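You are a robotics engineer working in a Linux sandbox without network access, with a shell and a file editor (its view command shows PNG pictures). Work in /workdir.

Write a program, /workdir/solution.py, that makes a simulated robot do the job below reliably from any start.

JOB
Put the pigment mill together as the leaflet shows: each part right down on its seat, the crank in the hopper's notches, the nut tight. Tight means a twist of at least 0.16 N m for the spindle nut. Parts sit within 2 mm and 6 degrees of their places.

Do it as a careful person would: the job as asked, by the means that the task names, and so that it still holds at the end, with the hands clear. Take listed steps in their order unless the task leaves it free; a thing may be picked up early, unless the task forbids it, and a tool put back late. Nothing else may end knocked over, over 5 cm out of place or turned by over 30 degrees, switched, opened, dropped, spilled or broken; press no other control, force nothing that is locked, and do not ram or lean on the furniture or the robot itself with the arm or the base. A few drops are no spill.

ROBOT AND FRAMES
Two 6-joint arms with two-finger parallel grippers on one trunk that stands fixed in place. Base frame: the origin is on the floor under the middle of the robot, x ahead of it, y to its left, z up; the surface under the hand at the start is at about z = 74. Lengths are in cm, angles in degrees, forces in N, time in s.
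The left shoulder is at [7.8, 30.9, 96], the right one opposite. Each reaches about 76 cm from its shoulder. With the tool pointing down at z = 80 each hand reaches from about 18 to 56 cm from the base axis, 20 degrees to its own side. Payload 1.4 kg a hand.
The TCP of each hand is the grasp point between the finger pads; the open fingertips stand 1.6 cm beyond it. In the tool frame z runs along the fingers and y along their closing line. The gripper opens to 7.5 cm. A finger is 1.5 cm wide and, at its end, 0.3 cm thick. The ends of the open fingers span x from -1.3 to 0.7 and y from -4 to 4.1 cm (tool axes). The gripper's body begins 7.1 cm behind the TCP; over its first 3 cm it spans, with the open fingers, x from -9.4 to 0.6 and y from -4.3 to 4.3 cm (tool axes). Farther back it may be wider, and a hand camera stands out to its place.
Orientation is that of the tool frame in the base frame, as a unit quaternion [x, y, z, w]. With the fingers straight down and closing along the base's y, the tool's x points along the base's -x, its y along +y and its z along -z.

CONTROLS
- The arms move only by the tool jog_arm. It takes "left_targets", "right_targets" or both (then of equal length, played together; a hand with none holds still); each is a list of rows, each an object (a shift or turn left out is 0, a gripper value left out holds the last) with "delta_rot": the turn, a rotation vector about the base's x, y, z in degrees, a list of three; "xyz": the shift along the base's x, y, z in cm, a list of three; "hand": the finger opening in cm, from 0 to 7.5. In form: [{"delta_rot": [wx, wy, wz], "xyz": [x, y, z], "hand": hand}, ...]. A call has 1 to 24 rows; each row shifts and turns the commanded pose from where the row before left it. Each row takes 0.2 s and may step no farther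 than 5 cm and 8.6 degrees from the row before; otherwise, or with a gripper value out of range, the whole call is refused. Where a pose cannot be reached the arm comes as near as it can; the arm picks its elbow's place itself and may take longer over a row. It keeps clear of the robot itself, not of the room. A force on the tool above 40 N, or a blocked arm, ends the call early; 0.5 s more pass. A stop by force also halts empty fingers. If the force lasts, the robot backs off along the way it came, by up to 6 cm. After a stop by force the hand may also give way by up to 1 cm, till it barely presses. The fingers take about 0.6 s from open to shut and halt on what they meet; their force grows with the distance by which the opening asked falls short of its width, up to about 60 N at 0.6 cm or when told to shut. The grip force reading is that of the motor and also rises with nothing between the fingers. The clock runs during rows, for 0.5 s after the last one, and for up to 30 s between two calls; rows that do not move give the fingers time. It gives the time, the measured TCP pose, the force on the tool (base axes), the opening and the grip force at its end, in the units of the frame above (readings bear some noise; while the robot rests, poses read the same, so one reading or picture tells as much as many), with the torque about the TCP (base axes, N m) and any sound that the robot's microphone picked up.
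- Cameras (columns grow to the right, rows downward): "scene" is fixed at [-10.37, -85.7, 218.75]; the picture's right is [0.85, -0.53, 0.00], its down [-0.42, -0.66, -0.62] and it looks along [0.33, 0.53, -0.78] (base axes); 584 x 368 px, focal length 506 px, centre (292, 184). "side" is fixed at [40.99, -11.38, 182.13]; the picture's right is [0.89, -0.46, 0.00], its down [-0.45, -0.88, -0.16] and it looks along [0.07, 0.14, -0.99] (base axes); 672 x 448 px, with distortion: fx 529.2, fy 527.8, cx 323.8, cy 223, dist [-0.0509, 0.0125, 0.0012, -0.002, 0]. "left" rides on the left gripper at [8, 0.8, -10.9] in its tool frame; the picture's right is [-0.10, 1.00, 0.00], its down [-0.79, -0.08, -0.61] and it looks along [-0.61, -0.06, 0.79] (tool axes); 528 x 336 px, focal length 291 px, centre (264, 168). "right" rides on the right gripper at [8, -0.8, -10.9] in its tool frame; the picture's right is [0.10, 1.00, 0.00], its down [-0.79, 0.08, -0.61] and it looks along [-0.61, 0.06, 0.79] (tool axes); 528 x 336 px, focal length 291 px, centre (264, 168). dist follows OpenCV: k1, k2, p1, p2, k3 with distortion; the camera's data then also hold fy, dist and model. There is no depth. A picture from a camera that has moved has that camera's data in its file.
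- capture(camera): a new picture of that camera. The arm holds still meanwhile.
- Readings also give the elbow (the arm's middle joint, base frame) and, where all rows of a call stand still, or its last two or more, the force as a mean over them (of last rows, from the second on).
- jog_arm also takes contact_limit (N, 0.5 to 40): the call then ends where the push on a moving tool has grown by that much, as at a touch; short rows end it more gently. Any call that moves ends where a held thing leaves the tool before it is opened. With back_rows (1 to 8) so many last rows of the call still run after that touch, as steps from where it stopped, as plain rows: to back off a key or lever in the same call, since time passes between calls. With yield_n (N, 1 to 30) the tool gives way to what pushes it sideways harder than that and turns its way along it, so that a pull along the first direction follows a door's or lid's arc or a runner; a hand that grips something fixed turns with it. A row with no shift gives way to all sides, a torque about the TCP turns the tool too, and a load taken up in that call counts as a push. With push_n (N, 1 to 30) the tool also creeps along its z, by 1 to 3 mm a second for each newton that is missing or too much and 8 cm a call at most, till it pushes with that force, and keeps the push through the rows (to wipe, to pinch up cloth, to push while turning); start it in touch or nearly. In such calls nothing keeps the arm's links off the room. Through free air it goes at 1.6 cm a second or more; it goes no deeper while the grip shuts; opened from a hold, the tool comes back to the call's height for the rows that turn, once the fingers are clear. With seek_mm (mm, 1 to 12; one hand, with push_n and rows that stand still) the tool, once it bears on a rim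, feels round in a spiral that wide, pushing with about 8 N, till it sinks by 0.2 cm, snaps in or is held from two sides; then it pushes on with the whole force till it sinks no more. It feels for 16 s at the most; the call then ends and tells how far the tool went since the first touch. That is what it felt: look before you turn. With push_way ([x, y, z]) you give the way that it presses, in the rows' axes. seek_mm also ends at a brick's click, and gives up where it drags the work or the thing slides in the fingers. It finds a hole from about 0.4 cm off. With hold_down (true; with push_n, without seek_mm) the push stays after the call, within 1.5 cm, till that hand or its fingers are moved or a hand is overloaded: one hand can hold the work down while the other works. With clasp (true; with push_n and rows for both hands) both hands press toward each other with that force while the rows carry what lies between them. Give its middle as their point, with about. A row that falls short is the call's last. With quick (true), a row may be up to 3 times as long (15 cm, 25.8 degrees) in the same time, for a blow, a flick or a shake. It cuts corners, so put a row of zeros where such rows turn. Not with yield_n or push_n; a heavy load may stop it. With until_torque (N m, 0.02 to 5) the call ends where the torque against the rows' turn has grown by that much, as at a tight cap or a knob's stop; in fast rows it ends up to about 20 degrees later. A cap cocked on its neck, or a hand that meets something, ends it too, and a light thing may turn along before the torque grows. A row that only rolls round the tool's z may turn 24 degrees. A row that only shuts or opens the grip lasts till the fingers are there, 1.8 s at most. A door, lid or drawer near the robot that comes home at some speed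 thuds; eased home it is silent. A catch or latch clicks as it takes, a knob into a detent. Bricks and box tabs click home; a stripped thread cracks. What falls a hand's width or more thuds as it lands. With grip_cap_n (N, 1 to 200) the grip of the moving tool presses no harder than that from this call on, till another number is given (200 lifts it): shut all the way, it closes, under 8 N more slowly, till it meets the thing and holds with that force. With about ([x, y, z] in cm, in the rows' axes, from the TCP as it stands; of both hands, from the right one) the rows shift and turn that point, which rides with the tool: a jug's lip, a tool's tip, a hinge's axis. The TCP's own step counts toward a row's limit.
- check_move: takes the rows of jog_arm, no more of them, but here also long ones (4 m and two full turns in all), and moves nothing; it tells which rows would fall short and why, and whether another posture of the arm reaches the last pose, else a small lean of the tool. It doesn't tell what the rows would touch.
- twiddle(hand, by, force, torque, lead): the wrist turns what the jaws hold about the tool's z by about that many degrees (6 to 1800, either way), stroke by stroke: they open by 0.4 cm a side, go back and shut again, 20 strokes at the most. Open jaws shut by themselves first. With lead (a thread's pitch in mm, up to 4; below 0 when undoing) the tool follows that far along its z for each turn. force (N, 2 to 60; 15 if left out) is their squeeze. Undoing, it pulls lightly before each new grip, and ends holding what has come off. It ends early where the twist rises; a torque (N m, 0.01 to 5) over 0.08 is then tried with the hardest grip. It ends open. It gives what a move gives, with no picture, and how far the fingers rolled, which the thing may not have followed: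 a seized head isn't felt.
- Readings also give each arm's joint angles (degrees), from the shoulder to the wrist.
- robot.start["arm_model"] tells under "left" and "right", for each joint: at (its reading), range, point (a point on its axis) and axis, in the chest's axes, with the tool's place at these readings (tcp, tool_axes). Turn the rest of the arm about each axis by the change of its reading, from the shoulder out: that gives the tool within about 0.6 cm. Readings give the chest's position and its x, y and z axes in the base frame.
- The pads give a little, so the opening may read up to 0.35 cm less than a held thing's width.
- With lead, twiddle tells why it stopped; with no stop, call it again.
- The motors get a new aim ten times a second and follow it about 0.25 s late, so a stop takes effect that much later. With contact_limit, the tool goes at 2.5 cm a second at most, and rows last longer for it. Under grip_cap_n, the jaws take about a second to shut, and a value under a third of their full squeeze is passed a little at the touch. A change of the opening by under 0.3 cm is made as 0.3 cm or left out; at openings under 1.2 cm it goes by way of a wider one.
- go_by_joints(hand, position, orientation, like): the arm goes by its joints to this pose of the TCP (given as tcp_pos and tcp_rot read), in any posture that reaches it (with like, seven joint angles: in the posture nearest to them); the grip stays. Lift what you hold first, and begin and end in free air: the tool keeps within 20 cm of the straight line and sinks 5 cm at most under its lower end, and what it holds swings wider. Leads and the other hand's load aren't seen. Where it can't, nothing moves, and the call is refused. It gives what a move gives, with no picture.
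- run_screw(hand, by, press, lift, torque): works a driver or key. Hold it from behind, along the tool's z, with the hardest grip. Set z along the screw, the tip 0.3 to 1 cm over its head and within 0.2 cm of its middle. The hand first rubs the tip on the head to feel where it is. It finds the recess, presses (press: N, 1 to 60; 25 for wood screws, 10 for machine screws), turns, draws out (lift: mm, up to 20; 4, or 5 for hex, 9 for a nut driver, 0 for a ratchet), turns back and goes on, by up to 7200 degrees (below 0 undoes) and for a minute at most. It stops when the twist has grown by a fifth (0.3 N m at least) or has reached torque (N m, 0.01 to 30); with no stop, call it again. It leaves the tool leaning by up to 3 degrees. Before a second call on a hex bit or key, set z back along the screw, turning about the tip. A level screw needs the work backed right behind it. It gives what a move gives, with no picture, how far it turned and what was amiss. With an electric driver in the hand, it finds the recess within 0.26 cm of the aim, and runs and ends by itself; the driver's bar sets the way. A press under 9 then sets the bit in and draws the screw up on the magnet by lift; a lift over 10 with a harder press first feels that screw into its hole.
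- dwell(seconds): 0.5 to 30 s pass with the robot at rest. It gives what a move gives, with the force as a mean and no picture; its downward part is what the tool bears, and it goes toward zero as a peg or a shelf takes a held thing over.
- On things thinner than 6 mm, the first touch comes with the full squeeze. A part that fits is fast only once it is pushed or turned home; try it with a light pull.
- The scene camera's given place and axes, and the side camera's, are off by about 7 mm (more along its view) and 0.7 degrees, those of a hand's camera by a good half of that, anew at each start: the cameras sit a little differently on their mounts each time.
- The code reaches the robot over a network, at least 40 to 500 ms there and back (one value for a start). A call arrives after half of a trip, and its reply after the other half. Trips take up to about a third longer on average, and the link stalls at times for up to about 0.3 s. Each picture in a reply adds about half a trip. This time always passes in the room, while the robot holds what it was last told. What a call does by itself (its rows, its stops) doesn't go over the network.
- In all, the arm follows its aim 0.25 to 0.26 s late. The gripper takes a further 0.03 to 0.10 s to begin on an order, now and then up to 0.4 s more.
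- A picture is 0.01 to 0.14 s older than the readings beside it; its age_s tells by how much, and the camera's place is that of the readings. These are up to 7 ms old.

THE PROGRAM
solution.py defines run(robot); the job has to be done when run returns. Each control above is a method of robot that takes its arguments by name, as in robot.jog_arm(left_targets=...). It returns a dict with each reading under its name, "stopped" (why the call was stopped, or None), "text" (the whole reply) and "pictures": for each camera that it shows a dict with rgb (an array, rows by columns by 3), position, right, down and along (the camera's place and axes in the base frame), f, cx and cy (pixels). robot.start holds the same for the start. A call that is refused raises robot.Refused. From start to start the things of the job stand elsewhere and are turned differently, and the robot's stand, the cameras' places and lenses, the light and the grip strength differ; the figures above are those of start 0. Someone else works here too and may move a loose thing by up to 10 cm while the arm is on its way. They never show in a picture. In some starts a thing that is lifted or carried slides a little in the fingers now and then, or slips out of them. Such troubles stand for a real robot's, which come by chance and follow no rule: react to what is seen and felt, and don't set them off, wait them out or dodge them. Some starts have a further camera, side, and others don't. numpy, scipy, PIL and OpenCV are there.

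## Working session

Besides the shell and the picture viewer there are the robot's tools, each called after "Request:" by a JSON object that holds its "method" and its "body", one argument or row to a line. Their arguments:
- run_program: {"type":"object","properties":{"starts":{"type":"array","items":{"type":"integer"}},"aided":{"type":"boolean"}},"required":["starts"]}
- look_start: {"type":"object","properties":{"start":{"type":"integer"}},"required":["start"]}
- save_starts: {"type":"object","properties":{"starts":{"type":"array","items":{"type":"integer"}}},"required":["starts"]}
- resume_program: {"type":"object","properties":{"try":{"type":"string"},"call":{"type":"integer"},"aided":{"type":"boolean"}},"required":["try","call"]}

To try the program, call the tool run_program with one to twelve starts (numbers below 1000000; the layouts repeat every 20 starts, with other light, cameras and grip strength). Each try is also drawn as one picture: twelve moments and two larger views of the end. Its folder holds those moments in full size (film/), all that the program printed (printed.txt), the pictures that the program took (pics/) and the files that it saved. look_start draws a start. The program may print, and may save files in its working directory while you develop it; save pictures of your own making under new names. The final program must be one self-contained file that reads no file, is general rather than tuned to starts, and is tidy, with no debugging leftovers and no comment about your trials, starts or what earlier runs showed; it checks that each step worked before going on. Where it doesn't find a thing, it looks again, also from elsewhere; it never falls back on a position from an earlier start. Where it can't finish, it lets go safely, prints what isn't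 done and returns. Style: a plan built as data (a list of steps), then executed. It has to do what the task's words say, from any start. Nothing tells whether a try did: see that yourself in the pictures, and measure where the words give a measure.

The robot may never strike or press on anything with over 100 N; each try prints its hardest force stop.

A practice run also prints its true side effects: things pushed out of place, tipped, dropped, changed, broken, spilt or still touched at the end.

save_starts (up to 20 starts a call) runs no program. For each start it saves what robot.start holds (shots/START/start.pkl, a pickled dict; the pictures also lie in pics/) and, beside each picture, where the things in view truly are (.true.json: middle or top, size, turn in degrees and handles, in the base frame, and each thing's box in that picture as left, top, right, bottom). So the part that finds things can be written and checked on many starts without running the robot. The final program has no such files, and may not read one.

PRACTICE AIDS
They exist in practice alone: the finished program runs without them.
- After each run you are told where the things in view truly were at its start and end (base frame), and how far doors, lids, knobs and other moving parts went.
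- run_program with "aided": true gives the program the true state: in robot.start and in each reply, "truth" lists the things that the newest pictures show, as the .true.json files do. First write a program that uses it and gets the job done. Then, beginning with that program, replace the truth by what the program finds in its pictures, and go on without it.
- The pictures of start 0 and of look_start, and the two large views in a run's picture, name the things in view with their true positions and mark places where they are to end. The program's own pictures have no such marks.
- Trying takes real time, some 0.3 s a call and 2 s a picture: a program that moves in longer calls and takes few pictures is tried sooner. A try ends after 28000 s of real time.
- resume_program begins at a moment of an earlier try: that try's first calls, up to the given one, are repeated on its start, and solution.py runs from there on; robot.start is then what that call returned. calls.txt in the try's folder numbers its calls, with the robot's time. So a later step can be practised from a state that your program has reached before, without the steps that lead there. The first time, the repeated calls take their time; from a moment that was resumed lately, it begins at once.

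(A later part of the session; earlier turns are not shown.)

```bash
cd /workdir/dev/src; cat e_motion.py; sed -n 1,290p f_job.py
```

```text
# ---------------------------------------------------------------- moving

class Trouble(Exception):
    """A step did not work out."""


class Hand:
    """Moves one arm. Its joints trail their commands, so it closes in on a pose in several moves."""
    FRICTION = np.array([0.1, 0.26, 0.26, 0.6, 0.55, 0.55])     # how far each joint trails
    OPEN = 7.5

    def __init__(self, robot, world, arm):
        self.robot, self.world, self.arm, self.name = robot, world, arm, arm.name
        self.side = 1 if arm.name == "left" else -1
        self.lead = np.zeros(6)

    def pose(self):
        return self.arm.pose()

    def heading(self):
        """Where the fingers lean to."""
        x, y = self.pose()[:2, 1]
        return math.atan2(-x, y) / DEG

    def lean(self):
        return 180 - tilt_of(self.pose())

    def bearing(self, point):
        """The heading from the shoulder to a point."""
        x, y = (point - self.arm.points[0])[:2]
        return math.atan2(y, x) / DEG

    def jog(self, rows, **options):
        """Plays the rows; tells why they were stopped, if they were."""
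        for first in range(0, len(rows), 24):
            reply = self.robot.jog_arm(**{self.name + "_targets": rows[first:first + 24]}, **options)
            self.world.read(reply)
            if reply["stopped"]:
                return reply["stopped"]
        return None

    def grip(self, opening, force=200):
        stopped = self.jog([{"hand": float(opening)}, {}], grip_cap_n=force)
        if stopped and opening == 0:
            raise Trouble(f"the {self.name} hand was stopped while closing: {stopped}")

    def glide(self, path, **options):
        """Moves through true tool poses, a row for each, adding each joint's friction the way that it turns."""
        arm, rows = self.arm, []
        angles, lead = arm.angles, self.lead
        command = arm.forward(angles + lead)[0]
        for target in path:
            goal = arm.solve(target, margin=0.5, start=angles)
            if goal is None:
                raise Trouble(f"the {self.name} hand cannot reach {target[:3, 3].round(1)}")
            way = goal - angles
            lead = lead + np.clip(np.abs(way) / 0.12, 0, 1) ** 2 * (np.sign(way) * self.FRICTION - lead)
            before, command, angles = command, arm.forward(goal + lead)[0], goal
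            step = between(before, command)
            count = math.ceil(max(norm(step[:3]) / 4.8, norm(step[3:]) / 8.4, 0.5))
            rows += [{"xyz": (step[:3] / count).tolist(), "delta_rot": (step[3:] / count).tolist()}] * count
        stopped = self.jog(rows, **options)
        self.lead = np.zeros(6) if stopped else np.clip(lead + angles - arm.angles, -self.FRICTION, self.FRICTION)
        return stopped

    def step_to(self, target, pace=2.5):
        start = self.pose()
        step = between(start, target)
        count = max(1, math.ceil(norm(step[:3]) / pace), math.ceil(norm(step[3:]) / min(6, 3 * pace)))
        stopped = self.glide([moved(start, step * (k + 1) / count) for k in range(count)])
        if stopped:
            raise Trouble(f"the {self.name} hand was stopped: {stopped}")

    def move(self, target, tolerance=1.5, point=(0, 0, 0), pace=2.5, tries=8):
        """Brings the tool to the target, till a point of it (tool frame) is within the tolerance."""
        for _ in range(tries):
            miss = between(self.pose() @ pose(point), target @ pose(point))
            if norm(miss[:3] * (1, 1, 0.5)) < tolerance and norm(miss[3:]) < 0.5 + 3 * tolerance:
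                return
            self.step_to(target, pace)

    def travel(self, target, height, tolerance=1.5):
        """Goes to the target by way of a safe height."""
        if norm((target - self.pose())[:2, 3]) > 3:
            for T in (self.pose(), target):
                over = raised(T, max(0.0, height - T[2, 3]))
                for _ in range(8):
                    if self.reaches(over):
                        break
                    over = pose(turn((0, 0, self.bearing(over[:3, 3]))) @ (-1.5, 0, 0)) @ over
                self.move(over)
        self.move(target, tolerance)

    def reaches(self, *targets):
        return all(self.arm.solve(T) is not None for T in targets)

    def picture(self):
        return Picture(self.robot.capture(camera=self.name)["pictures"][self.name])



# ---------------------------------------------------------------- the job

@dataclass(frozen=True)
class Fitting:
    """How a part is gripped and where it goes."""
    model: Model
    on: Model                      # the part that it turns with
    seat: float                    # height of its seat above the mill's underside
    key: float                     # how far above the seat its key begins to engage
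    aim: float                     # how well its hole has to be centred over the spindle
    handle: tuple                  # where the fingertips go
    width: float
    squeeze: float
    push: float                    # how far the hand may be commanded beyond the seat


SNUG, WIDE = 0.12, 0.3
FITTINGS = {fitting.model: fitting for fitting in (
    Fitting(BEDSTONE, MILL, 4.62, 1.2, WIDE, (0, 0, 0.5), 5.5, 60, 0.8),
    Fitting(RUNNER, MILL, 6.62, 0, SNUG, (0, 0, 0.5), 5.5, 60, 0.5),
    Fitting(HOPPER, RUNNER, 8.79, 0.8, WIDE, (0, 0, 1.0), 5.5, 45, 0.5),
    Fitting(CRANK, HOPPER, 11.64, 0.6, SNUG, (6.52, 0, 1.2), 1.6, 60, 0.5),
    Fitting(NUT, MILL, 12.5, 0, SNUG, (0, 0, 0.5), 3.05, 40, 0.15))}

TIP = np.array([0.45, 0, 1.5])                  # the lowest corner of the leaning fingers (tool frame)
SPINDLE_TIP, THREAD_TOP, PITCH = 14.12, 13.22, 0.125
TIGHT = 0.32                                    # N m, with a margin over the 0.16 asked for

SLID = (0.4, 0.4, 0.4, 7, 7, 3)                 # how far off a part may be that is loose or held,
YIELDED = (0.35, 0.35, 0.35, 1.2, 1.2, 1.2)     # that is seen from an arm under load,
HUNG = (0.02, 0.02, 0.6, 0.3, 0.3, 3)           # or that has caught on the spindle


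class Job:
    def __init__(self, robot):
        self.world = World(robot.start)
        self.hands = [Hand(robot, self.world, arm) for arm in self.world.arms]
        self.mill = self.part(MILL)
        self.crank_yaw = self.source = self.worker = None
        for arm in self.world.arms:
            self.world.track(arm, arm.camera, Picture(robot.start["pictures"][arm.name]))

    def part(self, model):
        return self.world.parts[model.name]

    def other(self, hand):
        return self.hands[hand is self.hands[0]]

    def safe_height(self):
        return self.world.board.pose()[2, 3] + 19

    def on_mill(self, part):
        """The part's pose relative to the mill base."""
        return inv(self.mill.pose()) @ part.pose()

    def height(self, part):
        return self.on_mill(part)[2, 3]

    def is_on_spindle(self, part, depth):
        return self.height(part) < SPINDLE_TIP - depth and norm(self.on_mill(part)[:2, 3]) < 0.7

    def is_mounted(self, part):
        return part in self.world.stacked(self.mill)

    # ------------------------------------------------------------ looking

    def look(self, hand, loose=None, turned=None, wanted=()):
        """Takes a picture and updates all that it shows. Tells for each known part whether it was seen in its place.

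        The loose part may have shifted, the turned one may have any yaw, and the wanted ones are searched for.
        """
        world, camera, picture = self.world, hand.arm.camera, hand.picture()
        known = sorted((part for part in world.parts.values() if part.known), key=lambda part: part is loose)
        for part in known:
            world.line_up(part, camera, picture)
        seen = {}
        for part in known:
            if part is turned:
                world.check_yaw(part, camera, picture)
            if part is self.mill:
                slack = YIELDED, hand.arm
            elif part is not loose:
                slack = ()
            elif part.parent is self.other(hand).arm:
                slack = YIELDED, part.parent
            else:
                slack = HUNG if self.is_mounted(part) else SLID, None
            seen[part] = world.track(part, camera, picture, *slack)
        for part in world.parts.values():
            strayed = seen.get(part) is False and part.parent is world.board and part is not self.mill
            if strayed or (part in wanted and not part.known):
                world.search(part, camera, picture)
        return seen

    def confirm(self, part, turned=None):
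        """Both cameras look at the part, the working hand's first. Tells whether either saw it."""
        return any([self.look(hand, part, turned)[part] for hand in (self.worker, self.other(self.worker))])

    def lookouts(self, near=None):
        """Poses to search from, with their hands: first around a point, then all over the table."""
        height = self.world.board.pose()[2, 3] + 21
        if near is not None:
            hand = min(self.hands, key=lambda hand: norm(hand.arm.points[0] - near))
            for back, swing in ((9, 0), (12, 25), (12, -25)):
                heading = hand.bearing(near) + swing
                place = np.r_[near[:2], height] - turn((0, 0, heading)) @ (back, 0, 0)
                yield hand, pose(place, tool_axes(heading, 14))
        for x, y, heading in ((43, 14, -20), (47, 26, 0), (33, 22, -10), (50, 18, 10), (38, 44, 15), (36, 12, -35)):
            for hand in self.hands:
                yield hand, pose((x, hand.side * y, height), tool_axes(hand.side * heading, 12))

    def find(self, parts, near=None):
        """Looks from one place after another till the parts are known."""
        for hand, lookout in self.lookouts(near):
            if all(part.known for part in parts):
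                return
            if hand.reaches(lookout):
                self.make_room(hand, lookout)
                hand.travel(lookout, self.safe_height())
                self.look(hand, wanted=parts)
        missing = [part.name for part in parts if not part.known]
        if missing:
            raise Trouble("cannot find the " + " and the ".join(missing))

    def make_room(self, hand, target):
        other = self.other(hand)
        if norm((other.pose() - target)[:2, 3]) < 20:
            self.park(other)

    def park(self, hand):
        height = self.safe_height()
        hand.travel(pose((36, hand.side * 30, height + 4), tool_axes(0, 15)), height)

    def watch(self, hand):
        """Puts a hand beside the mill, its camera on the spindle."""
        axis = self.mill.pose()[:3, 3]
        for swing, lean in ((28, 40), (20, 40), (28, 48), (10, 45)):
            heading = hand.bearing(axis) - hand.side * swing
            post = pose(axis + turn((0, 0, heading)) @ (-13, 0, 17.5), tool_axes(heading, lean))
            if hand.reaches(post):
                if norm(between(hand.pose(), post)) > 5:
                    hand.travel(post, self.safe_height())
                top = self.world.stacked(self.mill)[-1]
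                self.look(hand, turned=top if top.model in (MILL, RUNNER, HOPPER) else None)
                return
        raise Trouble(f"the {hand.name} hand cannot get a view of the mill")

    # ------------------------------------------------------------ picking up

    def grasp_pose(self, fitting, heading, lean, T=None):
        T = self.part(fitting.model).pose() if T is None else T
        axes = leaning(T) @ tool_axes(heading, lean)
        return pose(apply(T, fitting.handle) - axes @ TIP, axes)

    def final_yaws(self, fitting):
        """The yaws (base frame) at which the part may sit. The crank is to lie as it does in the kit."""
        if fitting.model is NUT:
            return yaw_of(self.part(NUT).pose()) + np.arange(-90, 91, 10)
        yaw = yaw_of(self.part(fitting.on).pose())
        if fitting.model in (BEDSTONE, RUNNER):
            return yaw + np.arange(0, 360, 90)
        if fitting.model is HOPPER:
            return yaw + 90 * round(wrap(self.crank_yaw - yaw) / 90) + np.array([0, 180])
        return [yaw + 180 * round(wrap(self.crank_yaw - yaw) / 180)]

    def is_clear(self, tool, opening, but):
        points = apply(tool, hand_points(opening))
        return not any(part.shape.holds(apply(inv(part.pose()), points), 0.6).any()
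                       for part in self.world.parts.values() if part.known and part is not but)

    def plan_grasp(self, fitting):
        """The hand, its heading and lean, such that it can both take the part and put it on the mill."""
        part, axis = self.part(fitting.model), self.mill.pose()[:3, 3]
        place, yaw, options = part.pose()[:3, 3], yaw_of(part.pose()), []
        for hand, lean, heading, final in itertools.product(self.hands, (40, 46, 52), yaw + np.arange(0, 360, 6),
                                                            self.final_yaws(fitting)):
            swing, off = wrap(heading - hand.bearing(place)), wrap(heading + final - yaw - hand.bearing(axis))
            cost = (swing ** 2 + 3 * off ** 2 + 0.8 * wrap(final - yaw) ** 2 + 150 * (lean - 40)
                    + 3000 * (hand.side * (place - axis)[1] < 0))
            if fitting.model is CRANK:      # it cannot roll in fingers that close along its arm
                cost += 300 * abs(wrap(heading - yaw + 90, 180))
            if abs(swing) < 85 and abs(off) < 50:
                options.append((cost, hand, wrap(heading), lean, final))
        for _, hand, heading, lean, final in sorted(options, key=lambda option: option[0]):
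            grasp = self.grasp_pose(fitting, heading, lean)
            put = [self.grasp_pose(fitting, heading + final - yaw, lean, upright(axis + (0, 0, z), final))
                   for z in (fitting.seat, SPINDLE_TIP + 2)]
            if (all(self.is_clear(raised(grasp, z), fitting.width + 2, part) for z in (0, 2, 4, 7))
                    and hand.reaches(*put, grasp, raised(grasp, put[1][2, 3] - grasp[2, 3]))):
                return hand, heading, lean, final - yaw
        raise Trouble(f"no way to grip the {part.name}")

    def overview(self, hand, fitting, heading, lean):
        """A pose over the part from which the hand's camera looks down on it as steeply as it can."""
        for steep in (20, 28, lean):
            view = self.grasp_pose(fitting, heading, steep) @ pose((0, 0, -6 - (steep - 20) / 10))
            if hand.reaches(view) and self.is_clear(view, Hand.OPEN, self.part(fitting.model)):
                return view
        return raised(self.grasp_pose(fitting, heading, lean), 7)

    def approach(self, fitting):
        """Brings open fingers around the part, looking on the way. Starts anew if the part has been moved."""
        part = self.part(fitting.model)
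        above = 3.5 if fitting.model in (CRANK, HOPPER) else 2.2

        def stays(turned=None):
            seen, change = self.look(hand, part, turned)[part], between(planned, part.pose())
            part.known = seen or norm(change[:3]) > 1.5
            return seen and norm(change[:3]) < 1.5 and norm(change[3:]) < 15

        def stays_at(height, tolerance, pace):
            hand.move(raised(self.grasp_pose(fitting, heading, lean), height), tolerance, TIP, pace)
            return stays()

        for _ in range(6):
            if not part.known:
                self.find([part], part.pose()[:3, 3])
            hand, heading, lean, turning = self.plan_grasp(fitting)
            planned = part.pose()
            self.watch(self.other(hand))
            hand.grip(min(Hand.OPEN, fitting.width + 2.5))
            hand.travel(self.overview(hand, fitting, heading, lean), self.safe_height(), 0.8)
            if stays(turned=part) and stays_at(above, 0.25, 1.5) and stays_at(0.3, 0.15, 0.6):
                hand.move(self.grasp_pose(fitting, heading, lean), 0.12, TIP, pace=0.3)
                return hand, turning
            hand.move(raised(hand.pose(), max(0.0, planned[2, 3] + 10 - hand.pose()[2, 3])))
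        raise Trouble(f"the {part.name} does not stay where it is seen")

    def take(self, hand, fitting):
        hand.grip(0, fitting.squeeze)
        self.part(fitting.model).hand_over(hand.arm, (0.15, 0.15, 0.1, 2, 2, 1.5))
        self.check_grip(hand, fitting)

    def holds(self, hand, fitting):
        return abs(hand.arm.opening - fitting.width) < 0.55

    def check_grip(self, hand, fitting):
        if not self.holds(hand, fitting):
            raise Trouble(f"the {fitting.model.name} is not in the {hand.name} hand")

    # ------------------------------------------------------------ putting on the spindle

    def observe(self, hand, fitting):
        """Both cameras look at the held part."""
        part = self.part(fitting.model)
        self.check_grip(hand, fitting)
        part.loosen((0.03, 0.03, 0.03, 0.5, 0.5, 0.3))
        if not self.confirm(part):
            raise Trouble(f"lost sight of the {part.name}")
        if fitting.aim == SNUG and self.is_on_spindle(part, 1.3):
            self.world.centre(part, self.mill)

    def bring(self, hand, part, height, yaw, tolerance, tries=10):
        """Brings the held part upright onto the spindle's axis, at a height and yaw relative to the mill."""
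        hand.move(self.mill.pose() @ upright((0, 0, height), yaw) @ inv(part.local), tolerance, part.local[:3, 3],
                  tries=tries)

    def sink(self, hand, part, height, stride, push=0.5):
        """Lowers the held part to a height, or till it bears. Returns how far the hand is behind its command."""
        behind, free = 0.0, None
        while behind < push and self.height(part) - behind > height + 0.1:
            before = self.height(part)
            drop = min(stride if behind < 0.3 else 0.25, before - behind - height)
            hand.step_to(raised(hand.pose(), -drop), pace=0.5)
            behind = max(0.0, behind + drop - (before - self.height(part)) - 0.04)
            if behind < 0.05 or free is None:
                free = min(hand.arm.force[2], np.inf if free is None else free + 1)
            elif behind > 0.12 and hand.arm.force[2] - free > 16 * push - 2:
                break
        return behind

    def thread_on(self, hand, fitting, yaw):
        """Gets the part's hole over the spindle's tip."""
        part = self.part(fitting.model)
        self.bring(hand, part, SPINDLE_TIP + 1.8, yaw, 0.5)
        self.observe(hand, fitting)
        for _ in range(6):
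            for _ in range(3):
                self.bring(hand, part, SPINDLE_TIP + 0.4, yaw, 0.07)
                self.observe(hand, fitting)
                if norm(self.on_mill(part)[:2, 3]) < fitting.aim:
                    break
            for height in (0.05, -0.3):
                self.bring(hand, part, SPINDLE_TIP + height, yaw, 0.0, tries=1)
            behind = self.sink(hand, part, SPINDLE_TIP - 1.0, 0.35)
            self.observe(hand, fitting)
            if self.is_on_spindle(part, 0.35):
                return
```

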